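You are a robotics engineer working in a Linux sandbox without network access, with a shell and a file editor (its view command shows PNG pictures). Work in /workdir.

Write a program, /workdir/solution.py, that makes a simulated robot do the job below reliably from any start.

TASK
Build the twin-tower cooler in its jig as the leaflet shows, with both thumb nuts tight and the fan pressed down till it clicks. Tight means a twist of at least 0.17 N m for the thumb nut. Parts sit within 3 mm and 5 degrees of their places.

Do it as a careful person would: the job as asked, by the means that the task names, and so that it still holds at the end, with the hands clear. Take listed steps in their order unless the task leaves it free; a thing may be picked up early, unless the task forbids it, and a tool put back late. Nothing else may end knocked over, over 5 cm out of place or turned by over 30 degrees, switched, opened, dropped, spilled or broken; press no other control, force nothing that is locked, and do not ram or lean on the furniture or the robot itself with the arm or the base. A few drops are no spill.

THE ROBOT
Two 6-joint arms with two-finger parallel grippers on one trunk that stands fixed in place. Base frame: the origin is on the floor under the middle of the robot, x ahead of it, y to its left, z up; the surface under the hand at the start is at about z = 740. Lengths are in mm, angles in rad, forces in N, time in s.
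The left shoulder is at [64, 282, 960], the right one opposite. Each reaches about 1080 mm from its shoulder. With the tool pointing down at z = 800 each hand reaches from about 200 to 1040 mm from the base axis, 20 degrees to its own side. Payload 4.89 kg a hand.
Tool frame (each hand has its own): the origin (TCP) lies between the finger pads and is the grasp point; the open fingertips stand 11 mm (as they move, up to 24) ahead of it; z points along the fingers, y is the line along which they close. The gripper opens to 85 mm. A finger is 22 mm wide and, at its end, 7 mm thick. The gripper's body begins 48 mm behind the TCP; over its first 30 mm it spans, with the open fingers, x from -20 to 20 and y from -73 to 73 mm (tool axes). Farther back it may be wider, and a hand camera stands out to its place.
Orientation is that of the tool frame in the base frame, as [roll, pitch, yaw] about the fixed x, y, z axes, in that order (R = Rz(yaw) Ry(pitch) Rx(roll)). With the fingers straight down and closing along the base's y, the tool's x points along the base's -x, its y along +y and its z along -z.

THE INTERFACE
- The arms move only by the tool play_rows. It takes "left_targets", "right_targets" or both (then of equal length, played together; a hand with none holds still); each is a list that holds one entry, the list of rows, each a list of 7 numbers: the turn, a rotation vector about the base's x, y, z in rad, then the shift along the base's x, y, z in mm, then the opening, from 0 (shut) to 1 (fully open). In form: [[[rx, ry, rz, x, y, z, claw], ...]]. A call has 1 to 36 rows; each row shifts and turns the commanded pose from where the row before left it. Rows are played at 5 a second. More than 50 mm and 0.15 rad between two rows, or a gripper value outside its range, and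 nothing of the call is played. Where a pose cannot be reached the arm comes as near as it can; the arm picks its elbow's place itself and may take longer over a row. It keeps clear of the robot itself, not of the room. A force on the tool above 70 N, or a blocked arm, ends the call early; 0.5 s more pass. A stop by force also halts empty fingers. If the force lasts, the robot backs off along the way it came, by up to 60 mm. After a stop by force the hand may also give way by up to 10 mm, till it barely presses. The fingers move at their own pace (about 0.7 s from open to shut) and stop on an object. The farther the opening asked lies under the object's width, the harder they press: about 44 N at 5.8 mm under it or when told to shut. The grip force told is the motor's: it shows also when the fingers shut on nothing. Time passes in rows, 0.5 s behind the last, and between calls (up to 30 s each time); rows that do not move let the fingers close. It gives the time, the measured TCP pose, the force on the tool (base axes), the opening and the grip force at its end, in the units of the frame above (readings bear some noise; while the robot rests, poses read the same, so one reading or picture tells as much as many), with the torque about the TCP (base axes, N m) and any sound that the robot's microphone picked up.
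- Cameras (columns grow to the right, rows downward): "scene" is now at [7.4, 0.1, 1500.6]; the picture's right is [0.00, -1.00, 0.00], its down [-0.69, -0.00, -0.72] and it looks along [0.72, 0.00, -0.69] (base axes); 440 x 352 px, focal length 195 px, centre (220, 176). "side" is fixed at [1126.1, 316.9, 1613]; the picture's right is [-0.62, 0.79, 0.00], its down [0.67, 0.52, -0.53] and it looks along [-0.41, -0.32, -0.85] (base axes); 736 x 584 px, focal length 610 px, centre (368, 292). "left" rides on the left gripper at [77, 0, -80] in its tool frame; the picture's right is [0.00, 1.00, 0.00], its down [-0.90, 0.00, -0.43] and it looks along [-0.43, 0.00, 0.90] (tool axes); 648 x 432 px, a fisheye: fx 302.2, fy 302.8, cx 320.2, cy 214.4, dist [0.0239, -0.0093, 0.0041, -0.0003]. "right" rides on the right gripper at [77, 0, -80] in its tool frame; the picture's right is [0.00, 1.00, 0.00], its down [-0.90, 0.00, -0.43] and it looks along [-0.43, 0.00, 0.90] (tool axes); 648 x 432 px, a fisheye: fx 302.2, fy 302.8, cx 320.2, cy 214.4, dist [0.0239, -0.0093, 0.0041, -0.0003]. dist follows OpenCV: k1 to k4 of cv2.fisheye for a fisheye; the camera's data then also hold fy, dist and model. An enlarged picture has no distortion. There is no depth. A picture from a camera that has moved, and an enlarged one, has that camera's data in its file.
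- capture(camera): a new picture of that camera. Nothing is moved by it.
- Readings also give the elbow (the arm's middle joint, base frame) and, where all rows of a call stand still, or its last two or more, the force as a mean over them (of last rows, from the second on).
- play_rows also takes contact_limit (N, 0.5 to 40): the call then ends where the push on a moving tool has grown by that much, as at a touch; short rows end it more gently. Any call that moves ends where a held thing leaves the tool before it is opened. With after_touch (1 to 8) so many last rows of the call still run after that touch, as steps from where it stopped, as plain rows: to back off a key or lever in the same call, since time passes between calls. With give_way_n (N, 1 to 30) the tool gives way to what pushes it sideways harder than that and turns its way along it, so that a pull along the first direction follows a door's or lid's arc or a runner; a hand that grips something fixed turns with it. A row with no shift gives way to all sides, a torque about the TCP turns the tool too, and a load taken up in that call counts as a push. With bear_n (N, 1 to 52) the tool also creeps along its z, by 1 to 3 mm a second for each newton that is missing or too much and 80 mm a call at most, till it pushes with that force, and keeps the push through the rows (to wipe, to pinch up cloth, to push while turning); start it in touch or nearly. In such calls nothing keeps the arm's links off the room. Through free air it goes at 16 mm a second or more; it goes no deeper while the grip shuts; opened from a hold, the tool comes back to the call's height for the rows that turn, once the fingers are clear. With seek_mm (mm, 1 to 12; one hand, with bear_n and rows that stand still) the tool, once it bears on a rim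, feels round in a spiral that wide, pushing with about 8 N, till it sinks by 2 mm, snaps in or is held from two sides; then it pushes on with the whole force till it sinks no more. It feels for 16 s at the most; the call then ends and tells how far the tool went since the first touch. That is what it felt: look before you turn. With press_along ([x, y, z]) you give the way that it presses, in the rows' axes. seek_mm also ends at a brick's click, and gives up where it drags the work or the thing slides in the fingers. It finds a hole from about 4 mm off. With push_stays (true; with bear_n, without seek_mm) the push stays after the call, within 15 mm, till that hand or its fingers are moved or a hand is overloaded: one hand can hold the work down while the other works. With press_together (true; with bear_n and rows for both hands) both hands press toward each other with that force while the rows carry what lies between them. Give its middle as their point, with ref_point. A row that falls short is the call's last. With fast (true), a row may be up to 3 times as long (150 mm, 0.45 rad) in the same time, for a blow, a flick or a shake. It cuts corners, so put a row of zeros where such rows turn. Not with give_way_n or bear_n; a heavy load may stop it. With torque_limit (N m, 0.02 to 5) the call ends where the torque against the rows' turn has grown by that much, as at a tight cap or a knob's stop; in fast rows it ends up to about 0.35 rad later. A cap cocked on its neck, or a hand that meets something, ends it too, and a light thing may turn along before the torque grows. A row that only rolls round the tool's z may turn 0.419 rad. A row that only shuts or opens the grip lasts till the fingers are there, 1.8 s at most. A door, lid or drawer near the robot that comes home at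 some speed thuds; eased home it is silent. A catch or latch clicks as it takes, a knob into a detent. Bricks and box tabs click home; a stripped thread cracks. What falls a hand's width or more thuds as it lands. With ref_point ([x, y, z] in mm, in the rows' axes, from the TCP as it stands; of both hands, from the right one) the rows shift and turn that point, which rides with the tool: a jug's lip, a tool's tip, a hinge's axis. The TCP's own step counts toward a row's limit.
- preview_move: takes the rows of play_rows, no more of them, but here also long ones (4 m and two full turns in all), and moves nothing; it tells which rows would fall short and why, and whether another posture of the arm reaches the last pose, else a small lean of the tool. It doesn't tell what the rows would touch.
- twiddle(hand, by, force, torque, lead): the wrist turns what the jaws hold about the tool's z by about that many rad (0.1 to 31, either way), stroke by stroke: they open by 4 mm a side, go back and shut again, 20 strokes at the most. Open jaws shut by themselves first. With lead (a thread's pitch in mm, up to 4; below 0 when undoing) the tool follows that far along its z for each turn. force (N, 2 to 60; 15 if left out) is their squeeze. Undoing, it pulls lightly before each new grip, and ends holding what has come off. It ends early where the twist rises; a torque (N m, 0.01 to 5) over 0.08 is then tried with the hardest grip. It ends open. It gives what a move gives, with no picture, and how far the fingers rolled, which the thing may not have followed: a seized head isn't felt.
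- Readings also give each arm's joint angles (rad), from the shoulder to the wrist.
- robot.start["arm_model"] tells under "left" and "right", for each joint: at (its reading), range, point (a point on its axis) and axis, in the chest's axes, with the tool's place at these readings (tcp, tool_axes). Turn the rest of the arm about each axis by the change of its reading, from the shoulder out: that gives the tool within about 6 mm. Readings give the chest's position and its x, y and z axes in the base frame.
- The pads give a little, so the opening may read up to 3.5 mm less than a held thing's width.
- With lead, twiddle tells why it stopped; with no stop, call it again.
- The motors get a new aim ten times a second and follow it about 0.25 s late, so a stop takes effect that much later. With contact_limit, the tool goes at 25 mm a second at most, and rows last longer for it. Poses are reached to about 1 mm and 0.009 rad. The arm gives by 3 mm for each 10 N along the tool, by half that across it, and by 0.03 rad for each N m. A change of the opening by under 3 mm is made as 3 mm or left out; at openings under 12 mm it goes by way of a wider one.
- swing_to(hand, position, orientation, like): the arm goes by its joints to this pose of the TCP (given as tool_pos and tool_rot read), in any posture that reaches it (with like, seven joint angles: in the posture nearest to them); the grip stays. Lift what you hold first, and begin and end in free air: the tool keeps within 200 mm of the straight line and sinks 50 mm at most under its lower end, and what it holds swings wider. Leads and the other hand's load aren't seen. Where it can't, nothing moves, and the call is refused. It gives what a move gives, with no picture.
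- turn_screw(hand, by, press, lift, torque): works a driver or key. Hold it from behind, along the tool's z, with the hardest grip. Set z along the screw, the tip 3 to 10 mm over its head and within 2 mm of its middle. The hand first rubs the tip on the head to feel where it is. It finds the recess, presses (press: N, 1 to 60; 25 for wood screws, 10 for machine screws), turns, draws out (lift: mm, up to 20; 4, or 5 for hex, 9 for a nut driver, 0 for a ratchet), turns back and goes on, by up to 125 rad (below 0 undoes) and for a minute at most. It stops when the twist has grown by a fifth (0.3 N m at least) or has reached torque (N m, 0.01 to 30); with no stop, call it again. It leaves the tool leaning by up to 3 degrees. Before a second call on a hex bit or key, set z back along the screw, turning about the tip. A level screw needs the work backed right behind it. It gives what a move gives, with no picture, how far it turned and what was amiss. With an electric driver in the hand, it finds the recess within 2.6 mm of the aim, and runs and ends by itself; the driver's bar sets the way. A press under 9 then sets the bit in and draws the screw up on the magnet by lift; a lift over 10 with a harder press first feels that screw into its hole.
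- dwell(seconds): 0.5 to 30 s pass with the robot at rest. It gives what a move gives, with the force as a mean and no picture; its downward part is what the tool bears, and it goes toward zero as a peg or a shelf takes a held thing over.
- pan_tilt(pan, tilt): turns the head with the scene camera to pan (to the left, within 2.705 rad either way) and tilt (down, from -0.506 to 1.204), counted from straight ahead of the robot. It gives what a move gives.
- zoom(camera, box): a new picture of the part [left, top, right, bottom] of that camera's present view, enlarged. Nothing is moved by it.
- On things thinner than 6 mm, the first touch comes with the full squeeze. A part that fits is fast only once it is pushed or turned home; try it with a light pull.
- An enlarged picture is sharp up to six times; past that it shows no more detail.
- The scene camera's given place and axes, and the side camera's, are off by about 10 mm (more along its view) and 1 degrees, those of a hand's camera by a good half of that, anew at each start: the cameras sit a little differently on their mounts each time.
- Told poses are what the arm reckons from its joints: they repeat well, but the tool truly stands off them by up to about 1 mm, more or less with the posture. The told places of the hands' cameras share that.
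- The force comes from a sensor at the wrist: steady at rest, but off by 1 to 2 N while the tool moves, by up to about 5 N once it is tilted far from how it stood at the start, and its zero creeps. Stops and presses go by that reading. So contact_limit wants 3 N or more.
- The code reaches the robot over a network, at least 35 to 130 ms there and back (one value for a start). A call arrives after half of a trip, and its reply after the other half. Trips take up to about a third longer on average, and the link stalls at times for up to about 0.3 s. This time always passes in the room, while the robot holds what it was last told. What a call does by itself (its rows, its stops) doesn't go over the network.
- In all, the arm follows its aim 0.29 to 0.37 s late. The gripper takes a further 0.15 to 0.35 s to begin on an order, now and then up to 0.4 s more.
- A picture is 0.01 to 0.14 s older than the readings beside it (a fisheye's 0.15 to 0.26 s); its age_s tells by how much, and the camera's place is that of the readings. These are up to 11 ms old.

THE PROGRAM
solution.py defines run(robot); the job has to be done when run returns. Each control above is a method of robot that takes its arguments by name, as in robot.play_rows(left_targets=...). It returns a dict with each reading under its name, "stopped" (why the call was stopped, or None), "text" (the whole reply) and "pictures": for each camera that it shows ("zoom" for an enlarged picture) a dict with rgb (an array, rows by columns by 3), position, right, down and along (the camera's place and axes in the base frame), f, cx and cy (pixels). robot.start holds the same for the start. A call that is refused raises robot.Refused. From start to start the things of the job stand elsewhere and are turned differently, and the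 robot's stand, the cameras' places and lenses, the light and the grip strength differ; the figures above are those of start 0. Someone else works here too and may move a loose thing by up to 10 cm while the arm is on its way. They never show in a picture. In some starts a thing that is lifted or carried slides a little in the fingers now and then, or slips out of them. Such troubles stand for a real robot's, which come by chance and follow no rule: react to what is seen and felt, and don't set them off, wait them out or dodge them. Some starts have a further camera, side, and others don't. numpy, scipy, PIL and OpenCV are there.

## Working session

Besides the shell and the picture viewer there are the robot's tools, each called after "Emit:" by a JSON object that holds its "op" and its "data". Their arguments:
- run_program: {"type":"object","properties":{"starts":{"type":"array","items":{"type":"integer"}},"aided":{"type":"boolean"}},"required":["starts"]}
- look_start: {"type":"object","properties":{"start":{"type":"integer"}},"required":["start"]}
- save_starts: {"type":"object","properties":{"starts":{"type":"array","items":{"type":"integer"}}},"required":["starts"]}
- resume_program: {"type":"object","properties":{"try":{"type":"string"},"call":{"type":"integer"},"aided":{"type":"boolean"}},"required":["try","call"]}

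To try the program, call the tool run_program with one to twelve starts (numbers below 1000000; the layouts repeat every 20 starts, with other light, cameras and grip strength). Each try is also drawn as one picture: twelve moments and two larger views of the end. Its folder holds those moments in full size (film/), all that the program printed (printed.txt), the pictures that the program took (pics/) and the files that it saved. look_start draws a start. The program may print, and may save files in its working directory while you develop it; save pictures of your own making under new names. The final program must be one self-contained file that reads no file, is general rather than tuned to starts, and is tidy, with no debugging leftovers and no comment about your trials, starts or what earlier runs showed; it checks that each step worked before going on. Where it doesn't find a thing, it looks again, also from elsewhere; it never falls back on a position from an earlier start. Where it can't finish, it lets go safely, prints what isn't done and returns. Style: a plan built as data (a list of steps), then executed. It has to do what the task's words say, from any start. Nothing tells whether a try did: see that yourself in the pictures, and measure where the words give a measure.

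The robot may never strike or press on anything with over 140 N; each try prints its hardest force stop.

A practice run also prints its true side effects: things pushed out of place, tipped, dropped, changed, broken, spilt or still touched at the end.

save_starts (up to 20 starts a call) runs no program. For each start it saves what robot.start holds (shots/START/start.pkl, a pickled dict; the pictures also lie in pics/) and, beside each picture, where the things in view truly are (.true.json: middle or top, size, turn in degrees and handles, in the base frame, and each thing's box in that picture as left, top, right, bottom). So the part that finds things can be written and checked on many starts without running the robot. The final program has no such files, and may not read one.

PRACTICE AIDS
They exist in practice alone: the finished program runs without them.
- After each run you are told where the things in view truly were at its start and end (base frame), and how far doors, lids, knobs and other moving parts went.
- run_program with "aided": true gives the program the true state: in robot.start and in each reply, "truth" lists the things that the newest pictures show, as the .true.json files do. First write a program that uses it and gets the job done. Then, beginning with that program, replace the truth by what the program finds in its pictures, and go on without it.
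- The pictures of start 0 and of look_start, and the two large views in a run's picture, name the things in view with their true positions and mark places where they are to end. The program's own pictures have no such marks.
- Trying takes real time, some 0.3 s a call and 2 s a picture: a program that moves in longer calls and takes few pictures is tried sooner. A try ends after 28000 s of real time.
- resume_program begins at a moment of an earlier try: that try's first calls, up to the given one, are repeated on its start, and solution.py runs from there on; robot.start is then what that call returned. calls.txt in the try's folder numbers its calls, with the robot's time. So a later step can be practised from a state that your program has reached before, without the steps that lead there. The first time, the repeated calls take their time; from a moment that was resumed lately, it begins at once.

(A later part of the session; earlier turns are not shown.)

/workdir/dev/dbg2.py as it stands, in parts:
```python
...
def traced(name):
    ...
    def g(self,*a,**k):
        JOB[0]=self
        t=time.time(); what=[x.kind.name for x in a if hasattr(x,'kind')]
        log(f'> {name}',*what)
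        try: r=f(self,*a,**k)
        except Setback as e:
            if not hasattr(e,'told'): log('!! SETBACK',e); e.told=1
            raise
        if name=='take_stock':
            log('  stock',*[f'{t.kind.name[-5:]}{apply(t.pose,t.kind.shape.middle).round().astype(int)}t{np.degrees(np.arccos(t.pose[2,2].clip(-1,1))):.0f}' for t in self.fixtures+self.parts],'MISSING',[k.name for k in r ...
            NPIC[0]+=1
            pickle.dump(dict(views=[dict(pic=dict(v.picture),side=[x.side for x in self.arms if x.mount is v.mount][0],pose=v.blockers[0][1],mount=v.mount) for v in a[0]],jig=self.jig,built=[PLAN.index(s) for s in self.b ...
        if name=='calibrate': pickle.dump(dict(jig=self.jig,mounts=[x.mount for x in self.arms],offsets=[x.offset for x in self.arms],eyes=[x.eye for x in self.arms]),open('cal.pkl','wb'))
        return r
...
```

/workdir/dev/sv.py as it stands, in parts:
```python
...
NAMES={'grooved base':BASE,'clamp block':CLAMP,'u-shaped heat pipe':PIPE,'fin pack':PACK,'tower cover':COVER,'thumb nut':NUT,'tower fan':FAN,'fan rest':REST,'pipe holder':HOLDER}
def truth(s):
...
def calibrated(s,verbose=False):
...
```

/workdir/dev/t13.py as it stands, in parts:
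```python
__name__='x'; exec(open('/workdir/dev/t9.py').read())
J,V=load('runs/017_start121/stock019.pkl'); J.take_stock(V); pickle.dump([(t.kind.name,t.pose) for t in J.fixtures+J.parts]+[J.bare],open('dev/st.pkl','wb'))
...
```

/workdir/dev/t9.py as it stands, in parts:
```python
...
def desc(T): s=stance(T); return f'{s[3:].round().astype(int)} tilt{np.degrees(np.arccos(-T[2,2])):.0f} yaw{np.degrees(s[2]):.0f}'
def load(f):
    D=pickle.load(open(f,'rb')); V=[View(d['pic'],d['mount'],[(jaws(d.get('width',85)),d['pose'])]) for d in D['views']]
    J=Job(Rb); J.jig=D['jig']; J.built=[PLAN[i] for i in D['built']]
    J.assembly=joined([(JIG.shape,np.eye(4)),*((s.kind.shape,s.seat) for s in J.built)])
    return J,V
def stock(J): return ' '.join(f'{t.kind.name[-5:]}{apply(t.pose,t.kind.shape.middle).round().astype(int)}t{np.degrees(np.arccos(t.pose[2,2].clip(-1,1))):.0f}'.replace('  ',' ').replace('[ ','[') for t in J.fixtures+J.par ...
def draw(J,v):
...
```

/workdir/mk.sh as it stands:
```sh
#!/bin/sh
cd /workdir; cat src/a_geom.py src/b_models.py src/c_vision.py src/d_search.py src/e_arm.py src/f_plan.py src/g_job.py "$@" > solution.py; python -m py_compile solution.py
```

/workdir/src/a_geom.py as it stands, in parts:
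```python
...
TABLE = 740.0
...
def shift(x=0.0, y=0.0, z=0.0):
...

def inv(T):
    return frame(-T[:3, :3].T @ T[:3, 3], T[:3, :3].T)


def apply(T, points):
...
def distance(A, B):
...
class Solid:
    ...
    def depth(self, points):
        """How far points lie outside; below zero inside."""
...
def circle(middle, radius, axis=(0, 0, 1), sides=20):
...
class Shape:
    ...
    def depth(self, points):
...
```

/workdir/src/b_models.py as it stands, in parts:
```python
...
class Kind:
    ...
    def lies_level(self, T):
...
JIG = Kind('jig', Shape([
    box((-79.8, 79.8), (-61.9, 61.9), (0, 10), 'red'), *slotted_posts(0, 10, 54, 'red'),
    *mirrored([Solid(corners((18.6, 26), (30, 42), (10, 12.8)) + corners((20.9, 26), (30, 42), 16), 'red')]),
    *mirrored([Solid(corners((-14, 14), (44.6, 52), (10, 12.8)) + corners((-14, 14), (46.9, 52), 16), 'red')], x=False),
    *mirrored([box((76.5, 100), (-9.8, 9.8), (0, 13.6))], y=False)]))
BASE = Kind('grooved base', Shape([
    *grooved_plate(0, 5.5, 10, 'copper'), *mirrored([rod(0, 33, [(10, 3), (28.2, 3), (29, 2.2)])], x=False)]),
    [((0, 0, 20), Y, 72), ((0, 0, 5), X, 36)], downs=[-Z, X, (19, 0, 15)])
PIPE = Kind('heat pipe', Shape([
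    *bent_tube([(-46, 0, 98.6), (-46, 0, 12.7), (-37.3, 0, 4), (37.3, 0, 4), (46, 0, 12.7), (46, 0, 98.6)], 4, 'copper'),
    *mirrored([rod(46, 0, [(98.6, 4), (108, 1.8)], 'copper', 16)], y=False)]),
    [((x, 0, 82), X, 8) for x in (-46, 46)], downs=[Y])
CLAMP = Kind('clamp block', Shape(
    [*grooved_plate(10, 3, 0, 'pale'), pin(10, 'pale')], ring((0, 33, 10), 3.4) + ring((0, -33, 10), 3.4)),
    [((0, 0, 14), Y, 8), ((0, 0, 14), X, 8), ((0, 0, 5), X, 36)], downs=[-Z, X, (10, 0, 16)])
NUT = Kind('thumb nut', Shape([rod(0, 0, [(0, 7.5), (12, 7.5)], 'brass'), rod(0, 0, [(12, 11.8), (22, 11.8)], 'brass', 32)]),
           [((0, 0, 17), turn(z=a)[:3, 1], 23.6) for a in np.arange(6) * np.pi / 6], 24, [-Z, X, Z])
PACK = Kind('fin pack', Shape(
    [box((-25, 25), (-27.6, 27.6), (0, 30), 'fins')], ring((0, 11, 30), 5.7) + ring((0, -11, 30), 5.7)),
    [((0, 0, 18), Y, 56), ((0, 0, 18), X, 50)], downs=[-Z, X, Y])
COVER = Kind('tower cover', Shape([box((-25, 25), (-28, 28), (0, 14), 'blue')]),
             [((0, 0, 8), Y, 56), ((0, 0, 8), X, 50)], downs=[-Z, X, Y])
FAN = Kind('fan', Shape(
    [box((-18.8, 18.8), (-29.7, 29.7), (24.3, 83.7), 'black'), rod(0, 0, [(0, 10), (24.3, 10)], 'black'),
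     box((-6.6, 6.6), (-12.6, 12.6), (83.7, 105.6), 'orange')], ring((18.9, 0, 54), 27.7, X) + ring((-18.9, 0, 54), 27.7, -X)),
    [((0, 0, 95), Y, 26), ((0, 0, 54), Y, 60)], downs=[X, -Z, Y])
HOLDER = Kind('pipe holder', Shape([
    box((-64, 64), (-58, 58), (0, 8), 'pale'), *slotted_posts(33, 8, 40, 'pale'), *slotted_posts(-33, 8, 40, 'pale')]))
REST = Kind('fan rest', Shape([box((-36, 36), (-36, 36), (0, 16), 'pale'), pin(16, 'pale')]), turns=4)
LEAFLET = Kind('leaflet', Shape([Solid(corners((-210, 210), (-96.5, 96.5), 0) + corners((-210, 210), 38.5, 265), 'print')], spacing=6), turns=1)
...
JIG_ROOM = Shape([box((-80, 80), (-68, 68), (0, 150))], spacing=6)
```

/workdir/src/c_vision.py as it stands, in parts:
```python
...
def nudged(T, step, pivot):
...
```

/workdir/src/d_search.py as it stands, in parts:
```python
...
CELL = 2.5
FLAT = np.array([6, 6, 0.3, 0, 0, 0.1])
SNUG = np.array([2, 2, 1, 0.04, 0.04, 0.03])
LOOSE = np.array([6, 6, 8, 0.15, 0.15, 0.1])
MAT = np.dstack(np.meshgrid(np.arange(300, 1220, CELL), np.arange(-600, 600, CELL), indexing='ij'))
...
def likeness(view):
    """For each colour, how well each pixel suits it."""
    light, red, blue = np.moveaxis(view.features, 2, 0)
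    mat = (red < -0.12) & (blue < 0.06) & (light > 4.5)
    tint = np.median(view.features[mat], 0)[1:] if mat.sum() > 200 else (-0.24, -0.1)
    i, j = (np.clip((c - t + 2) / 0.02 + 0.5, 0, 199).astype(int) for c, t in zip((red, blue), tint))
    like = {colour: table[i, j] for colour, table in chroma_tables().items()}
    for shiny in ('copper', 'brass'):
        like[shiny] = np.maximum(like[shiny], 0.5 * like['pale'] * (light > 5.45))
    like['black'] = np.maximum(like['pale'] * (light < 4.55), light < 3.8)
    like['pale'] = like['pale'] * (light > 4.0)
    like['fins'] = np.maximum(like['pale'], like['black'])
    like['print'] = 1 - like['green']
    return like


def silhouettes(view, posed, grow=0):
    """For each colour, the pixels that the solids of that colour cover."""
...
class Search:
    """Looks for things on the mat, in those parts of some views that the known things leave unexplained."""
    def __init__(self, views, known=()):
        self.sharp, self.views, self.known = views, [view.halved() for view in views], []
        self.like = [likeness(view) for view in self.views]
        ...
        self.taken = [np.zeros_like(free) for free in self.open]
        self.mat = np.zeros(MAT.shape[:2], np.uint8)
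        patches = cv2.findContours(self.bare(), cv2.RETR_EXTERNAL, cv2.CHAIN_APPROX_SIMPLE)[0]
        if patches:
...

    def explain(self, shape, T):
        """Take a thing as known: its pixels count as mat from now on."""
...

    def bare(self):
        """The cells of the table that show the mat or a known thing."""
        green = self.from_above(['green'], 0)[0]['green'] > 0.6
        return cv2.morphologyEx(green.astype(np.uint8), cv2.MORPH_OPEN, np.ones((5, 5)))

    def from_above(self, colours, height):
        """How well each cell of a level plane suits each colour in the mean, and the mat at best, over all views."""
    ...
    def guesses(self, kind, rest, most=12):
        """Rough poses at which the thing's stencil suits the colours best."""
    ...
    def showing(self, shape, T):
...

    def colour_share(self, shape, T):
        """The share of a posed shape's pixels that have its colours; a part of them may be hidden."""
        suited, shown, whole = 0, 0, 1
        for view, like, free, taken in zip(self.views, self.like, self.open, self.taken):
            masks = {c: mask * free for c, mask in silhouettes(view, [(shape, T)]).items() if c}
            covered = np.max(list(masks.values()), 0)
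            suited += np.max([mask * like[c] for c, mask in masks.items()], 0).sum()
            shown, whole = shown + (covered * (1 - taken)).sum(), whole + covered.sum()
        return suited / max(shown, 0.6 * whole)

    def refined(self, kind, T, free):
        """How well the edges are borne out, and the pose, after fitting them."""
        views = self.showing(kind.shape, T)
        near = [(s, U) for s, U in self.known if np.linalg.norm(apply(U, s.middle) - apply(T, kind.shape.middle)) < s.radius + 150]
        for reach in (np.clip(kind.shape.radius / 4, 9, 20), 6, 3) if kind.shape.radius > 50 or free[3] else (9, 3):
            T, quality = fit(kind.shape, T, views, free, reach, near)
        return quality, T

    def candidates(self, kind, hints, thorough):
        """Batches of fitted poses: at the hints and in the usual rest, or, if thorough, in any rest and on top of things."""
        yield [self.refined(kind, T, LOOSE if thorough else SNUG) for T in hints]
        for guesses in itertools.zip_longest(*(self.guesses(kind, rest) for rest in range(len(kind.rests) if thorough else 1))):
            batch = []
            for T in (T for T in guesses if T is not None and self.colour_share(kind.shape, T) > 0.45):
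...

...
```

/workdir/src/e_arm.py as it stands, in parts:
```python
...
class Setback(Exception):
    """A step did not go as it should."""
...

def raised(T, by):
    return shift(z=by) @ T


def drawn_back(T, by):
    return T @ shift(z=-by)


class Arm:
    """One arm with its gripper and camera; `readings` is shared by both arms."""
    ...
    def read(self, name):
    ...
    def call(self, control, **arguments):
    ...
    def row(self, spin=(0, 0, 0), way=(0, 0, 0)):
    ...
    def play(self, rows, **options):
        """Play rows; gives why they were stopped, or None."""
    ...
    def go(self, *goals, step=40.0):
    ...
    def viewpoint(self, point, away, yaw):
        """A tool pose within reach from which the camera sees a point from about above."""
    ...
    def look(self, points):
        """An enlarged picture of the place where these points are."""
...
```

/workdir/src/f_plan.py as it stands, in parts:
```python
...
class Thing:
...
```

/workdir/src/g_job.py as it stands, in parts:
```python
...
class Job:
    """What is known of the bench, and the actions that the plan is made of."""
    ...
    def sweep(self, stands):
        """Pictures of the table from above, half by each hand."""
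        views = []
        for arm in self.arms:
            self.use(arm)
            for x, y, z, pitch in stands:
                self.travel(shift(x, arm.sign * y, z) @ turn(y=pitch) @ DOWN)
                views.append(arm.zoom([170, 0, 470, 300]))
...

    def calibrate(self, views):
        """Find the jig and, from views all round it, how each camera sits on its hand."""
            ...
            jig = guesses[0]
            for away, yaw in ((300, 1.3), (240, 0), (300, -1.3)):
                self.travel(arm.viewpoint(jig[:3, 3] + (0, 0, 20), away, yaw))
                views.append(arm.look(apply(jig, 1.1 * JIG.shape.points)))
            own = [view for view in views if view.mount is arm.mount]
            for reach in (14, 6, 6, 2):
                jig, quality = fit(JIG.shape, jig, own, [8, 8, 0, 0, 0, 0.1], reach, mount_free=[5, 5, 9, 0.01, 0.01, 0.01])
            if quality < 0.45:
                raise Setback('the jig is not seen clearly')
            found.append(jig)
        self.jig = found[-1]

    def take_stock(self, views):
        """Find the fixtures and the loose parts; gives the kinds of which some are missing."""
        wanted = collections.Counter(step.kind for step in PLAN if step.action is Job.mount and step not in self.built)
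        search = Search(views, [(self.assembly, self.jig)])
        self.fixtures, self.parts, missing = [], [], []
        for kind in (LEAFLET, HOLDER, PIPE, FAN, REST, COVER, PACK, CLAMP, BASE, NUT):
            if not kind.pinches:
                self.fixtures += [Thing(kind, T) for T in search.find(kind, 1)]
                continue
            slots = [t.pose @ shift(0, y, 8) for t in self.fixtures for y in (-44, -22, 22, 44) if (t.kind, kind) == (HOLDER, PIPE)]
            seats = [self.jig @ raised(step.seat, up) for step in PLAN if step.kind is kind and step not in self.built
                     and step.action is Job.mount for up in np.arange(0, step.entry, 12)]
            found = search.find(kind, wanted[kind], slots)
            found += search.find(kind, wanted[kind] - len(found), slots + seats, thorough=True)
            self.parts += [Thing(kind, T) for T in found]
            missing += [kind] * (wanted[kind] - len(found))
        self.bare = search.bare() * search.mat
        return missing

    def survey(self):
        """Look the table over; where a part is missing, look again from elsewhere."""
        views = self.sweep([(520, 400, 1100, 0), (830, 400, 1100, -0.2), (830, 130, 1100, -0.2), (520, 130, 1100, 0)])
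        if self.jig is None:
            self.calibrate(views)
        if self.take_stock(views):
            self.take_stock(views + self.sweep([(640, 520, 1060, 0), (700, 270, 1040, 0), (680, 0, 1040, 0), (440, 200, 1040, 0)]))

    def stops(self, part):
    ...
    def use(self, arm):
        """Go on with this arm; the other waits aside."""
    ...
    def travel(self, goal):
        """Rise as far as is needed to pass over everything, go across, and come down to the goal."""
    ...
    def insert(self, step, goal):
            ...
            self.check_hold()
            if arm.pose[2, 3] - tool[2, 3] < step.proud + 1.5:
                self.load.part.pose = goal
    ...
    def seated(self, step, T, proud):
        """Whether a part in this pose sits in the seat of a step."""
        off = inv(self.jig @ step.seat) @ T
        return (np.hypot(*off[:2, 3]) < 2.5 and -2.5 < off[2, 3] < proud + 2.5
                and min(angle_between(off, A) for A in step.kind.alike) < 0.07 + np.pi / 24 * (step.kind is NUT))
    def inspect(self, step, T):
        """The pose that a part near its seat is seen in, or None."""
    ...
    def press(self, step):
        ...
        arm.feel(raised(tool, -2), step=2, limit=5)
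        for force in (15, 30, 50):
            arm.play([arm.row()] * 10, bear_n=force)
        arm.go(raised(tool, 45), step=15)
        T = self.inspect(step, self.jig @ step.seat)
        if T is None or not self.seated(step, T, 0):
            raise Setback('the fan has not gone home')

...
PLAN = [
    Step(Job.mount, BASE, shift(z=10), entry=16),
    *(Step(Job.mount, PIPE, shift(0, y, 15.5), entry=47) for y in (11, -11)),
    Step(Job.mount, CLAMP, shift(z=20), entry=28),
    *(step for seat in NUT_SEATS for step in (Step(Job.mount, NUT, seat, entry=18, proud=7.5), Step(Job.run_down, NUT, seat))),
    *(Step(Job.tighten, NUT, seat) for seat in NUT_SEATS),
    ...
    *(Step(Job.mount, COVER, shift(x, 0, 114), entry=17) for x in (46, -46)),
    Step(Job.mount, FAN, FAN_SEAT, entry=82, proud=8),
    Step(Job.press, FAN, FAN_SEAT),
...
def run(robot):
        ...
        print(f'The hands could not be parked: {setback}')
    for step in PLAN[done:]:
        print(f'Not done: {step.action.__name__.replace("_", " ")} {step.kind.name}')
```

```bash
cd /workdir && python - <<'E'
p='src/d_search.py'; s=open(p).read()
s=s.replace('''    tint = np.median(view.features[mat], 0)[1:] if mat.sum() > 200 else (-0.24, -0.1)
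''','''    bright, *tint = np.median(view.features[mat], 0) if mat.sum() > 200 else (5.1, -0.24, -0.1)
''')
s=s.replace("like['pale'] * (light < 4.55)","like['pale'] * np.clip((bright - 0.2 - light) / 0.25, 0, 1)")
s=s.replace("    like['print'] = 1 - like['green']\n","    like['print'] = 1 - like['green']\n    like['mat'] = like['green'] * (red < tint[0] + 0.11)\n")
s=s.replace("cv2.findContours(self.bare(), cv2","cv2.findContours(self.bare('mat'), cv2")
s=s.replace('''    def bare(self):''','''    def bare(self, colour='green'):''').replace("self.from_above(['green'], 0)[0]['green'] > 0.6","self.from_above([colour], 0)[0][colour] > 0.6")
a=s.index("    def colour_share"); b=s.index("    def refined")
s=s[:a]+'''    def colour_share(self, shape, T):
        """The share of a posed shape's pixels that have its colours; a part may be hidden, but no colour lacking."""
        suited, shown, whole, each = 0, 0, 1, 0
        for view, like, free, taken in zip(self.views, self.like, self.open, self.taken):
            masks = {c: mask * free for c, mask in silhouettes(view, [(shape, T)]).items() if c}
            covered = np.max(list(masks.values()), 0)
            suited += np.max([mask * like[c] for c, mask in masks.items()], 0).sum()
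            shown, whole = shown + (covered * (1 - taken)).sum(), whole + covered.sum()
            each += np.array([((mask * like[c]).sum(), 0.15 * mask.sum() + 0.1) for c, mask in masks.items()])
        return suited / max(shown, 0.6 * whole) * min(1, *each[:, 0] / each[:, 1])

    def can_lie(self, shape, T):
        """Whether a posed shape is over the mat and rests on it or on known things, without being inside them."""
        points = apply(T, shape.at)
        cell = ((points[:, :2].mean(0) - MAT[0, 0]) / CELL).clip(0, np.array(self.mat.shape) - 1).astype(int)
        gap = np.min([points[:, 2] - TABLE, *(other.depth(apply(inv(U), points)) for other, U in self.near(shape, T, 10))], 0)
        return self.mat[tuple(cell)] and gap.min() < 4 and (gap < -3).mean() < 0.04

    def near(self, shape, T, reach):
        middle = apply(T, shape.middle)
        return [(s, U) for s, U in self.known if np.linalg.norm(apply(U, s.middle) - middle) < s.radius + shape.radius + reach]

'''+s[b:]
s=s.replace('''        views = self.showing(kind.shape, T)
        near = [(s, U) for s, U in self.known if np.linalg.norm(apply(U, s.middle) - apply(T, kind.shape.middle)) < s.radius + 150]
''','''        views, near = self.showing(kind.shape, T), self.near(kind.shape, T, 100)
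''')
a=s.index("    def candidates")
s=s[:a]+'''    def at_hints(self, kind, hints):
        """Fitted poses near given ones."""
        for T in hints:
            if self.colour_share(kind.shape, T) > 0.4:
                yield self.refined(kind, T, FLAT if kind.lies_level(T) else SNUG)

    def at_rest(self, kind, rest=0):
        """Fitted poses in one of a thing's ways of lying on the table."""
        for T in self.guesses(kind, rest):
            if self.colour_share(kind.shape, T) > 0.4:
                spun = [nudged(T, np.r_[0, 0, 0, 0, 0, a], apply(T, kind.shape.middle)) for a in (0, np.pi / 2)]
                quality, T = max((self.refined(kind, U, FLAT) for U in spun[:1 + (kind in (PACK, COVER, HOLDER))]), key=first)
                leaning = self.refined(kind, raised(T, 8), LOOSE) if kind is FAN else (0, T)
                yield max((quality, T), (leaning[0] - 0.03, leaning[1]), key=first)

    def anyhow(self, kind, hints):
        """Fitted poses of a thing that may lie any way up, and on top of others."""
        level = [found for rest in range(len(kind.rests)) for found in self.at_rest(kind, rest)]
        starts = [raised(T, up) for _, T in level for up in (8, 30)] + [T for T in hints if self.colour_share(kind.shape, T) > 0.4]
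        leaning = [(quality - 0.03, T) for quality, T in (self.refined(kind, T, LOOSE) for T in starts)]
        return [(quality, T) for quality, T in level + leaning if self.can_lie(kind.shape, T)]

    def accept(self, kind, candidates, count, least):
        """The best poses of up to so many things of a kind, which then count as known."""
        pool, found = [(quality, T) for quality, T in (candidates if count else ()) if quality > least], []
        while pool and len(found) < count:
            score, T = max(((quality * self.colour_share(kind.shape, T), T) for quality, T in pool), key=first)
            if score < least:
                break
            found.append(T)
            self.explain(kind.shape, T)
        return found


'''
open(p,'w').write(s)

p='src/e_arm.py'; s=open(p).read()
blk='''def raised(T, by):
    return shift(z=by) @ T


def drawn_back(T, by):
    return T @ shift(z=-by)


'''
s=s.replace(blk,'')
open(p,'w').write(s)
p='src/a_geom.py'; s=open(p).read()
s=s.replace("def inv(T):",blk+"def inv(T):")
open(p,'w').write(s)

p='src/g_job.py'; s=open(p).read()
a=s.index("    def take_stock"); b=s.index("    def survey")
s=s[:a]+'''    def take_stock(self, views):
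        """Find the fixtures and the loose parts: where they were, in their usual rest, or anyhow. Gives what is missing."""
        steps = [step for step in PLAN if step.action is Job.mount and step not in self.built]
        missing = collections.Counter([LEAFLET, HOLDER, REST, *(step.kind for step in steps)])
        search, before, found = Search(views, [(self.assembly, self.jig)]), self.fixtures + self.parts, []

        def as_before(kind):
            return search.at_hints(kind, [t.pose for t in before if t.kind is kind])

        def as_usual(kind):
            slots = [t.pose @ shift(0, y, 8) for t in found for y in (-44, -22, 22, 44) if (t.kind, kind) == (HOLDER, PIPE)]
            return search.at_hints(kind, slots) if slots else search.at_rest(kind)

        def anyhow(kind):
            seats = [self.jig @ raised(step.seat, up) for step in steps if step.kind is kind for up in np.arange(0, step.entry, 12)]
            return search.anyhow(kind, seats) if kind.pinches else search.at_rest(kind)

        for way, least in ((as_before, 0.44), (as_usual, 0.44), (anyhow, 0.33)):
            for kind in (kind for kind in (LEAFLET, HOLDER, PIPE, FAN, REST, COVER, PACK, CLAMP, BASE, NUT) if missing[kind]):
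                poses = search.accept(kind, way(kind), missing[kind], least if kind.pinches else least - 0.1)
                found += [Thing(kind, T) for T in poses]
                missing[kind] -= len(poses)
        self.fixtures, self.parts = [t for t in found if not t.kind.pinches], [t for t in found if t.kind.pinches]
        self.bare = search.bare() * search.mat
        return [kind for kind in missing.elements() if kind.pinches]

'''+s[b:]
s=s.replace("            self.use(arm)\n            for x, y, z, pitch in stands:","            self.use(arm)\n            arm.opening = 85\n            for x, y, z, pitch in stands:")
s=s.replace("step.proud + 1.5:","step.proud + 3.2:")
s=s.replace('''        if quality < 0.45:
            raise Setback(f'the {part.kind.name} is not where it was')''','''        if quality < 0.45:
            self.parts.remove(part)
            raise Setback(f'the {part.kind.name} is not where it was')''')
s=s.replace("return (np.hypot(*off[:2, 3]) < 2.5 and","return (np.hypot(*off[:2, 3]) < 2.5 + 2.5 * (proud > 0 and step.kind is FAN) and")
s=s.replace("entry=82, proud=8","entry=82, proud=3.5")
s=s.replace('''        for force in (15, 30, 50):
            arm.play([arm.row()] * 10, bear_n=force)
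        arm.go(raised(tool, 45), step=15)
        T = self.inspect(step, self.jig @ step.seat)
        if T is None or not self.seated(step, T, 0):
            raise Setback('the fan has not gone home')''','''        clicked = any('snap' in str(arm.call('play_rows', **{f'{arm.side}_targets': [[arm.row()] * 10]}, bear_n=force).get('heard'))
                      for force in (15, 30, 42, 52))
        arm.go(raised(tool, 45), step=15)
        T = self.inspect(step, self.jig @ step.seat)
        if not clicked or T is None or not self.seated(step, T, 0):
            raise Setback('the fan has not clicked home')''')
s=s.replace('''    for step in PLAN[done:]:
        print(f'Not done: {step.action.__name__.replace("_", " ")} {step.kind.name}')''','''    left = dict.fromkeys(f'{step.action.__name__.replace("_", " ")} {step.kind.name}' for step in PLAN[done:])
    print('Not done: ' + ', '.join(left) if left else 'The cooler is built.')''')
open(p,'w').write(s)
p='dev/dbg2.py'; s=open(p).read()
s=s.replace("pose=v.blockers[0][1],mount=v.mount)","pose=v.blockers[0][1],mount=v.mount,width=round(2*v.blockers[0][0].solids[0].low[1]))")
s=s.replace("        try: r=f(self,*a,**k)\n","        before=[(x.kind.name,x.pose) for x in self.fixtures+self.parts]\n        try: r=f(self,*a,**k)\n")
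s=s.replace("jig=self.jig,built=","before=before,jig=self.jig,built=")
open(p,'w').write(s)
p='dev/t9.py'; s=open(p).read()
s=s.replace("    return J,V\n","    J.parts=[Thing(KINDS[n],T) for n,T in D.get('before',[])]\n    return J,V\n").replace("def load(f):","KINDS={k.name:k for k in (JIG,BASE,PIPE,CLAMP,NUT,PACK,COVER,FAN,HOLDER,REST,LEAFLET)}\ndef load(f):")
open(p,'w').write(s)
E
cat > dev/t4.py <<'E'
__name__='x'; exec(open('/workdir/dev/t9.py').read())
_acc=Search.accept; SC={}
def accept(self,kind,c,count,least):
    c=list(c); sc={id(T):(q,self.colour_share(kind.shape,T)) for q,T in c}; r=_acc(self,kind,c,count,least)
    for T in r: SC[id(T)]=sc[id(T)]
    rej=[np.prod(sc[id(T)]) for q,T in c if all(distance(T,U)>25 for U in r)]
    SC[kind]=max(rej+[0]); return r
Search.accept=accept
for a in sys.argv[1:]:
    if a.isdigit(): V,jig=calibrated(int(a)); J=Job(Rb); J.jig=jig; th=truth(int(a))
    else: J,V=load(a); th=None
    t=time.time(); miss=J.take_stock(V); print(a[-20:],end=''); last=None
    for x in J.fixtures+J.parts:
        K=x.kind; m=apply(x.pose,K.shape.middle); q,c=SC[id(x.pose)]
        d=min([np.linalg.norm(m[:2]-t['centre'][:2]) for t in th if NAMES.get(t['name'],LEAFLET) is K]+[99]) if th else 0
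        print(f' {K.name[-5:]}({SC[K]:.2f})' if K is not last else '',f'{q*c:.2f}'+(f'/{d:.0f}' if d>2.5 and K is not LEAFLET else '')+('' if th or K not in (FAN,PIPE,CLAMP) else str(m.round().astype(int))),end=''); last=K
    print(' MISSING',[k.name for k in miss],f'{time.time()-t:.0f}s',flush=True)
E
(python dev/t4.py 120 121 122 123 124 runs/017_start125/stock012.pkl runs/017_start121/stock018.pkl > /tmp/a.txt 2>&1 &  python dev/t4.py 125 126 127 128 129 runs/017_start122/stock048.pkl runs/017_start127/stock051.pkl > /tmp/b.txt 2>&1; wait); cat /tmp/a.txt /tmp/b.txt
```

```text
120 aflet(0.38) 0.69 older(0.17) 0.54  rest(0.22) 0.45  pipe(0.00) 0.57 0.56 fan(0.06) 0.47 cover(0.15) 0.77 0.74  pack(0.19) 0.62 0.55 0.55 0.53 block(0.38) 0.51  base(0.22) 0.50 b nut(0.31) 0.71 0.68 MISSING [] 21s
121 aflet(0.31) 0.53 older(0.22) 0.50  rest(0.17) 0.70  pipe(0.00) 0.58 0.45/3 fan(0.25) 0.56 cover(0.08) 0.77 0.75  pack(0.20) 0.63 0.60 0.58 0.53 block(0.22) 0.68  base(0.37) 0.71 b nut(0.41) 0.74 0.66 MISSING [] 26s
122 aflet(0.32) 0.48 older(0.24) 0.51  rest(0.15) 0.53  pipe(0.00) 0.61 0.49 fan(0.25) 0.52 cover(0.00) 0.76 0.73  pack(0.23) 0.56 0.55 0.54 0.52 block(0.29) 0.65  base(0.26) 0.56 b nut(0.36) 0.67 0.58 MISSING [] 23s
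123 aflet(0.37) 0.61 older(0.13) 0.51  rest(0.30) 0.66  pipe(0.00) 0.57 0.56 fan(0.29) 0.63 cover(0.22) 0.77 0.75  pack(0.17) 0.66 0.63 0.60 0.57 block(0.21) 0.65  base(0.24) 0.63 b nut(0.31) 0.73 0.64 MISSING [] 26s
124 aflet(0.41) 0.64 older(0.00) 0.54  rest(0.22) 0.67  pipe(0.00) 0.58 0.51 fan(0.00) 0.50 cover(0.00) 0.79 0.77  pack(0.13) 0.66 0.58 0.54 0.48 block(0.42) 0.69  base(0.00) 0.57 b nut(0.31) 0.62 0.60 MISSING [] 19s
tart125/stock012.pkl aflet(0.37) 0.62 older(0.23) 0.57  rest(0.31) 0.67 fan(0.38) 0.60[619 418 758] cover(0.07) 0.80 0.72  pack(0.30) 0.59 0.54 0.52 0.50 block(0.34) 0.65[558  63 750] b nut(0.30) 0.62 0.55 MISSING [] 21s
tart121/stock018.pkl aflet(0.33) 0.53 older(0.27) 0.64  rest(0.19) 0.51 fan(0.00) 0.51[547 503 758] cover(0.06) 0.79 0.77  pack(0.19) 0.63 0.60 0.57 0.53 block(0.21) 0.67[531 116 749] b nut(0.38) 0.73 0.69  pipe(0.05) 0.51[548 337 755] MISSING [] 22s
125 aflet(0.39) 0.57 older(0.06) 0.44  rest(0.29) 0.65  pipe(0.00) 0.58 0.52 fan(0.38) 0.60 cover(0.08) 0.79 0.72  pack(0.14) 0.58 0.52 0.50 0.46 block(0.34) 0.69  base(0.26) 0.57 b nut(0.29) 0.74 0.69 MISSING [] 21s
126 aflet(0.35) 0.70 older(0.11) 0.52  rest(0.18) 0.65  pipe(0.00) 0.60 0.52 fan(0.21) 0.55 cover(0.18) 0.79 0.77  pack(0.15) 0.61 0.61 0.55 0.54 block(0.26) 0.69  base(0.27) 0.62 b nut(0.24) 0.73 0.68 MISSING [] 25s
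127 aflet(0.30) 0.54 older(0.21) 0.52  rest(0.24) 0.70  pipe(0.00) 0.59 0.46 fan(0.00) 0.62 cover(0.15) 0.80 0.72  pack(0.18) 0.62 0.57 0.56 0.50 block(0.25) 0.76  base(0.25) 0.57 b nut(0.38) 0.69 0.69 MISSING [] 22s
128 aflet(0.29) 0.63 older(0.07) 0.50  rest(0.22) 0.70  pipe(0.00) 0.61 0.49 fan(0.26) 0.65 cover(0.09) 0.82 0.81  pack(0.16) 0.66 0.64 0.59 0.54 block(0.17) 0.61  base(0.21) 0.58 b nut(0.24) 0.80 0.74 MISSING [] 26s
129 aflet(0.30) 0.56 older(0.14) 0.53  rest(0.28) 0.68  pipe(0.00) 0.63 0.55 fan(0.22) 0.57 cover(0.11) 0.78 0.77  pack(0.20) 0.68 0.61 0.58 0.52 block(0.21) 0.66  base(0.14) 0.54 b nut(0.31) 0.75 0.70 MISSING [] 29s
tart122/stock048.pkl aflet(0.30) 0.47 older(0.30) 0.63  rest(0.20) 0.67 MISSING ['fan'] 20s
tart127/stock051.pkl aflet(0.27) 0.50 older(0.18) 0.68  rest(0.13) 0.71 MISSING ['fan'] 19s
```

```bash
cd /workdir && python - <<'E'
p='src/d_search.py'; s=open(p).read()
s=s.replace("max(shown, 0.6 * whole)","max(shown, 0.4 * whole)")
open(p,'w').write(s)
p='src/g_job.py'; s=open(p).read()
s=s.replace('''            for away, yaw in ((300, 1.3), (240, 0), (300, -1.3)):
                self.travel(arm.viewpoint(jig[:3, 3] + (0, 0, 20), away, yaw))
                views.append(arm.look(apply(jig, 1.1 * JIG.shape.points)))
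''','''            views += self.circle(jig[:3, 3] + (0, 0, 20), apply(jig, 1.1 * JIG.shape.points))
''')
s=s.replace('''    def calibrate(self, views):''','''    def circle(self, middle, points):
        """Close pictures of some points from three sides."""
        views = []
        for away, yaw in ((300, 1.3), (240, 0), (300, -1.3)):
            self.travel(self.arm.viewpoint(middle, away, yaw))
            views.append(self.arm.look(points))
        return views

    def calibrate(self, views):''')
s=s.replace('''            self.take_stock(views + self.sweep([(640, 520, 1060, 0), (700, 270, 1040, 0), (680, 0, 1040, 0), (440, 200, 1040, 0)]))
''','''            views += self.sweep([(640, 520, 1060, 0), (700, 270, 1040, 0), (680, 0, 1040, 0), (440, 200, 1040, 0)])
            self.use(self.arms[0])
            self.take_stock(views + self.circle(self.jig[:3, 3] + (0, 0, 90), apply(self.jig, JIG_ROOM.points)))
''')
open(p,'w').write(s)
E
./mk.sh dev/dbg.py dev/dbg2.py; python dev/t4.py runs/017_start122/stock048.pkl runs/017_start127/stock051.pkl 124
```

```text
tart122/stock048.pkl aflet(0.30) 0.47 older(0.30) 0.63  rest(0.20) 0.67 MISSING ['fan'] 20s
tart127/stock051.pkl aflet(0.27) 0.50 older(0.18) 0.68  rest(0.13) 0.71 MISSING ['fan'] 21s
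124 aflet(0.41) 0.64 older(0.00) 0.54  rest(0.22) 0.67  pipe(0.00) 0.58 0.51 fan(0.00) 0.50 cover(0.00) 0.79 0.77  pack(0.13) 0.66 0.58 0.54 0.48 block(0.42) 0.69  base(0.00) 0.57 b nut(0.31) 0.62 0.60 MISSING [] 20s
```

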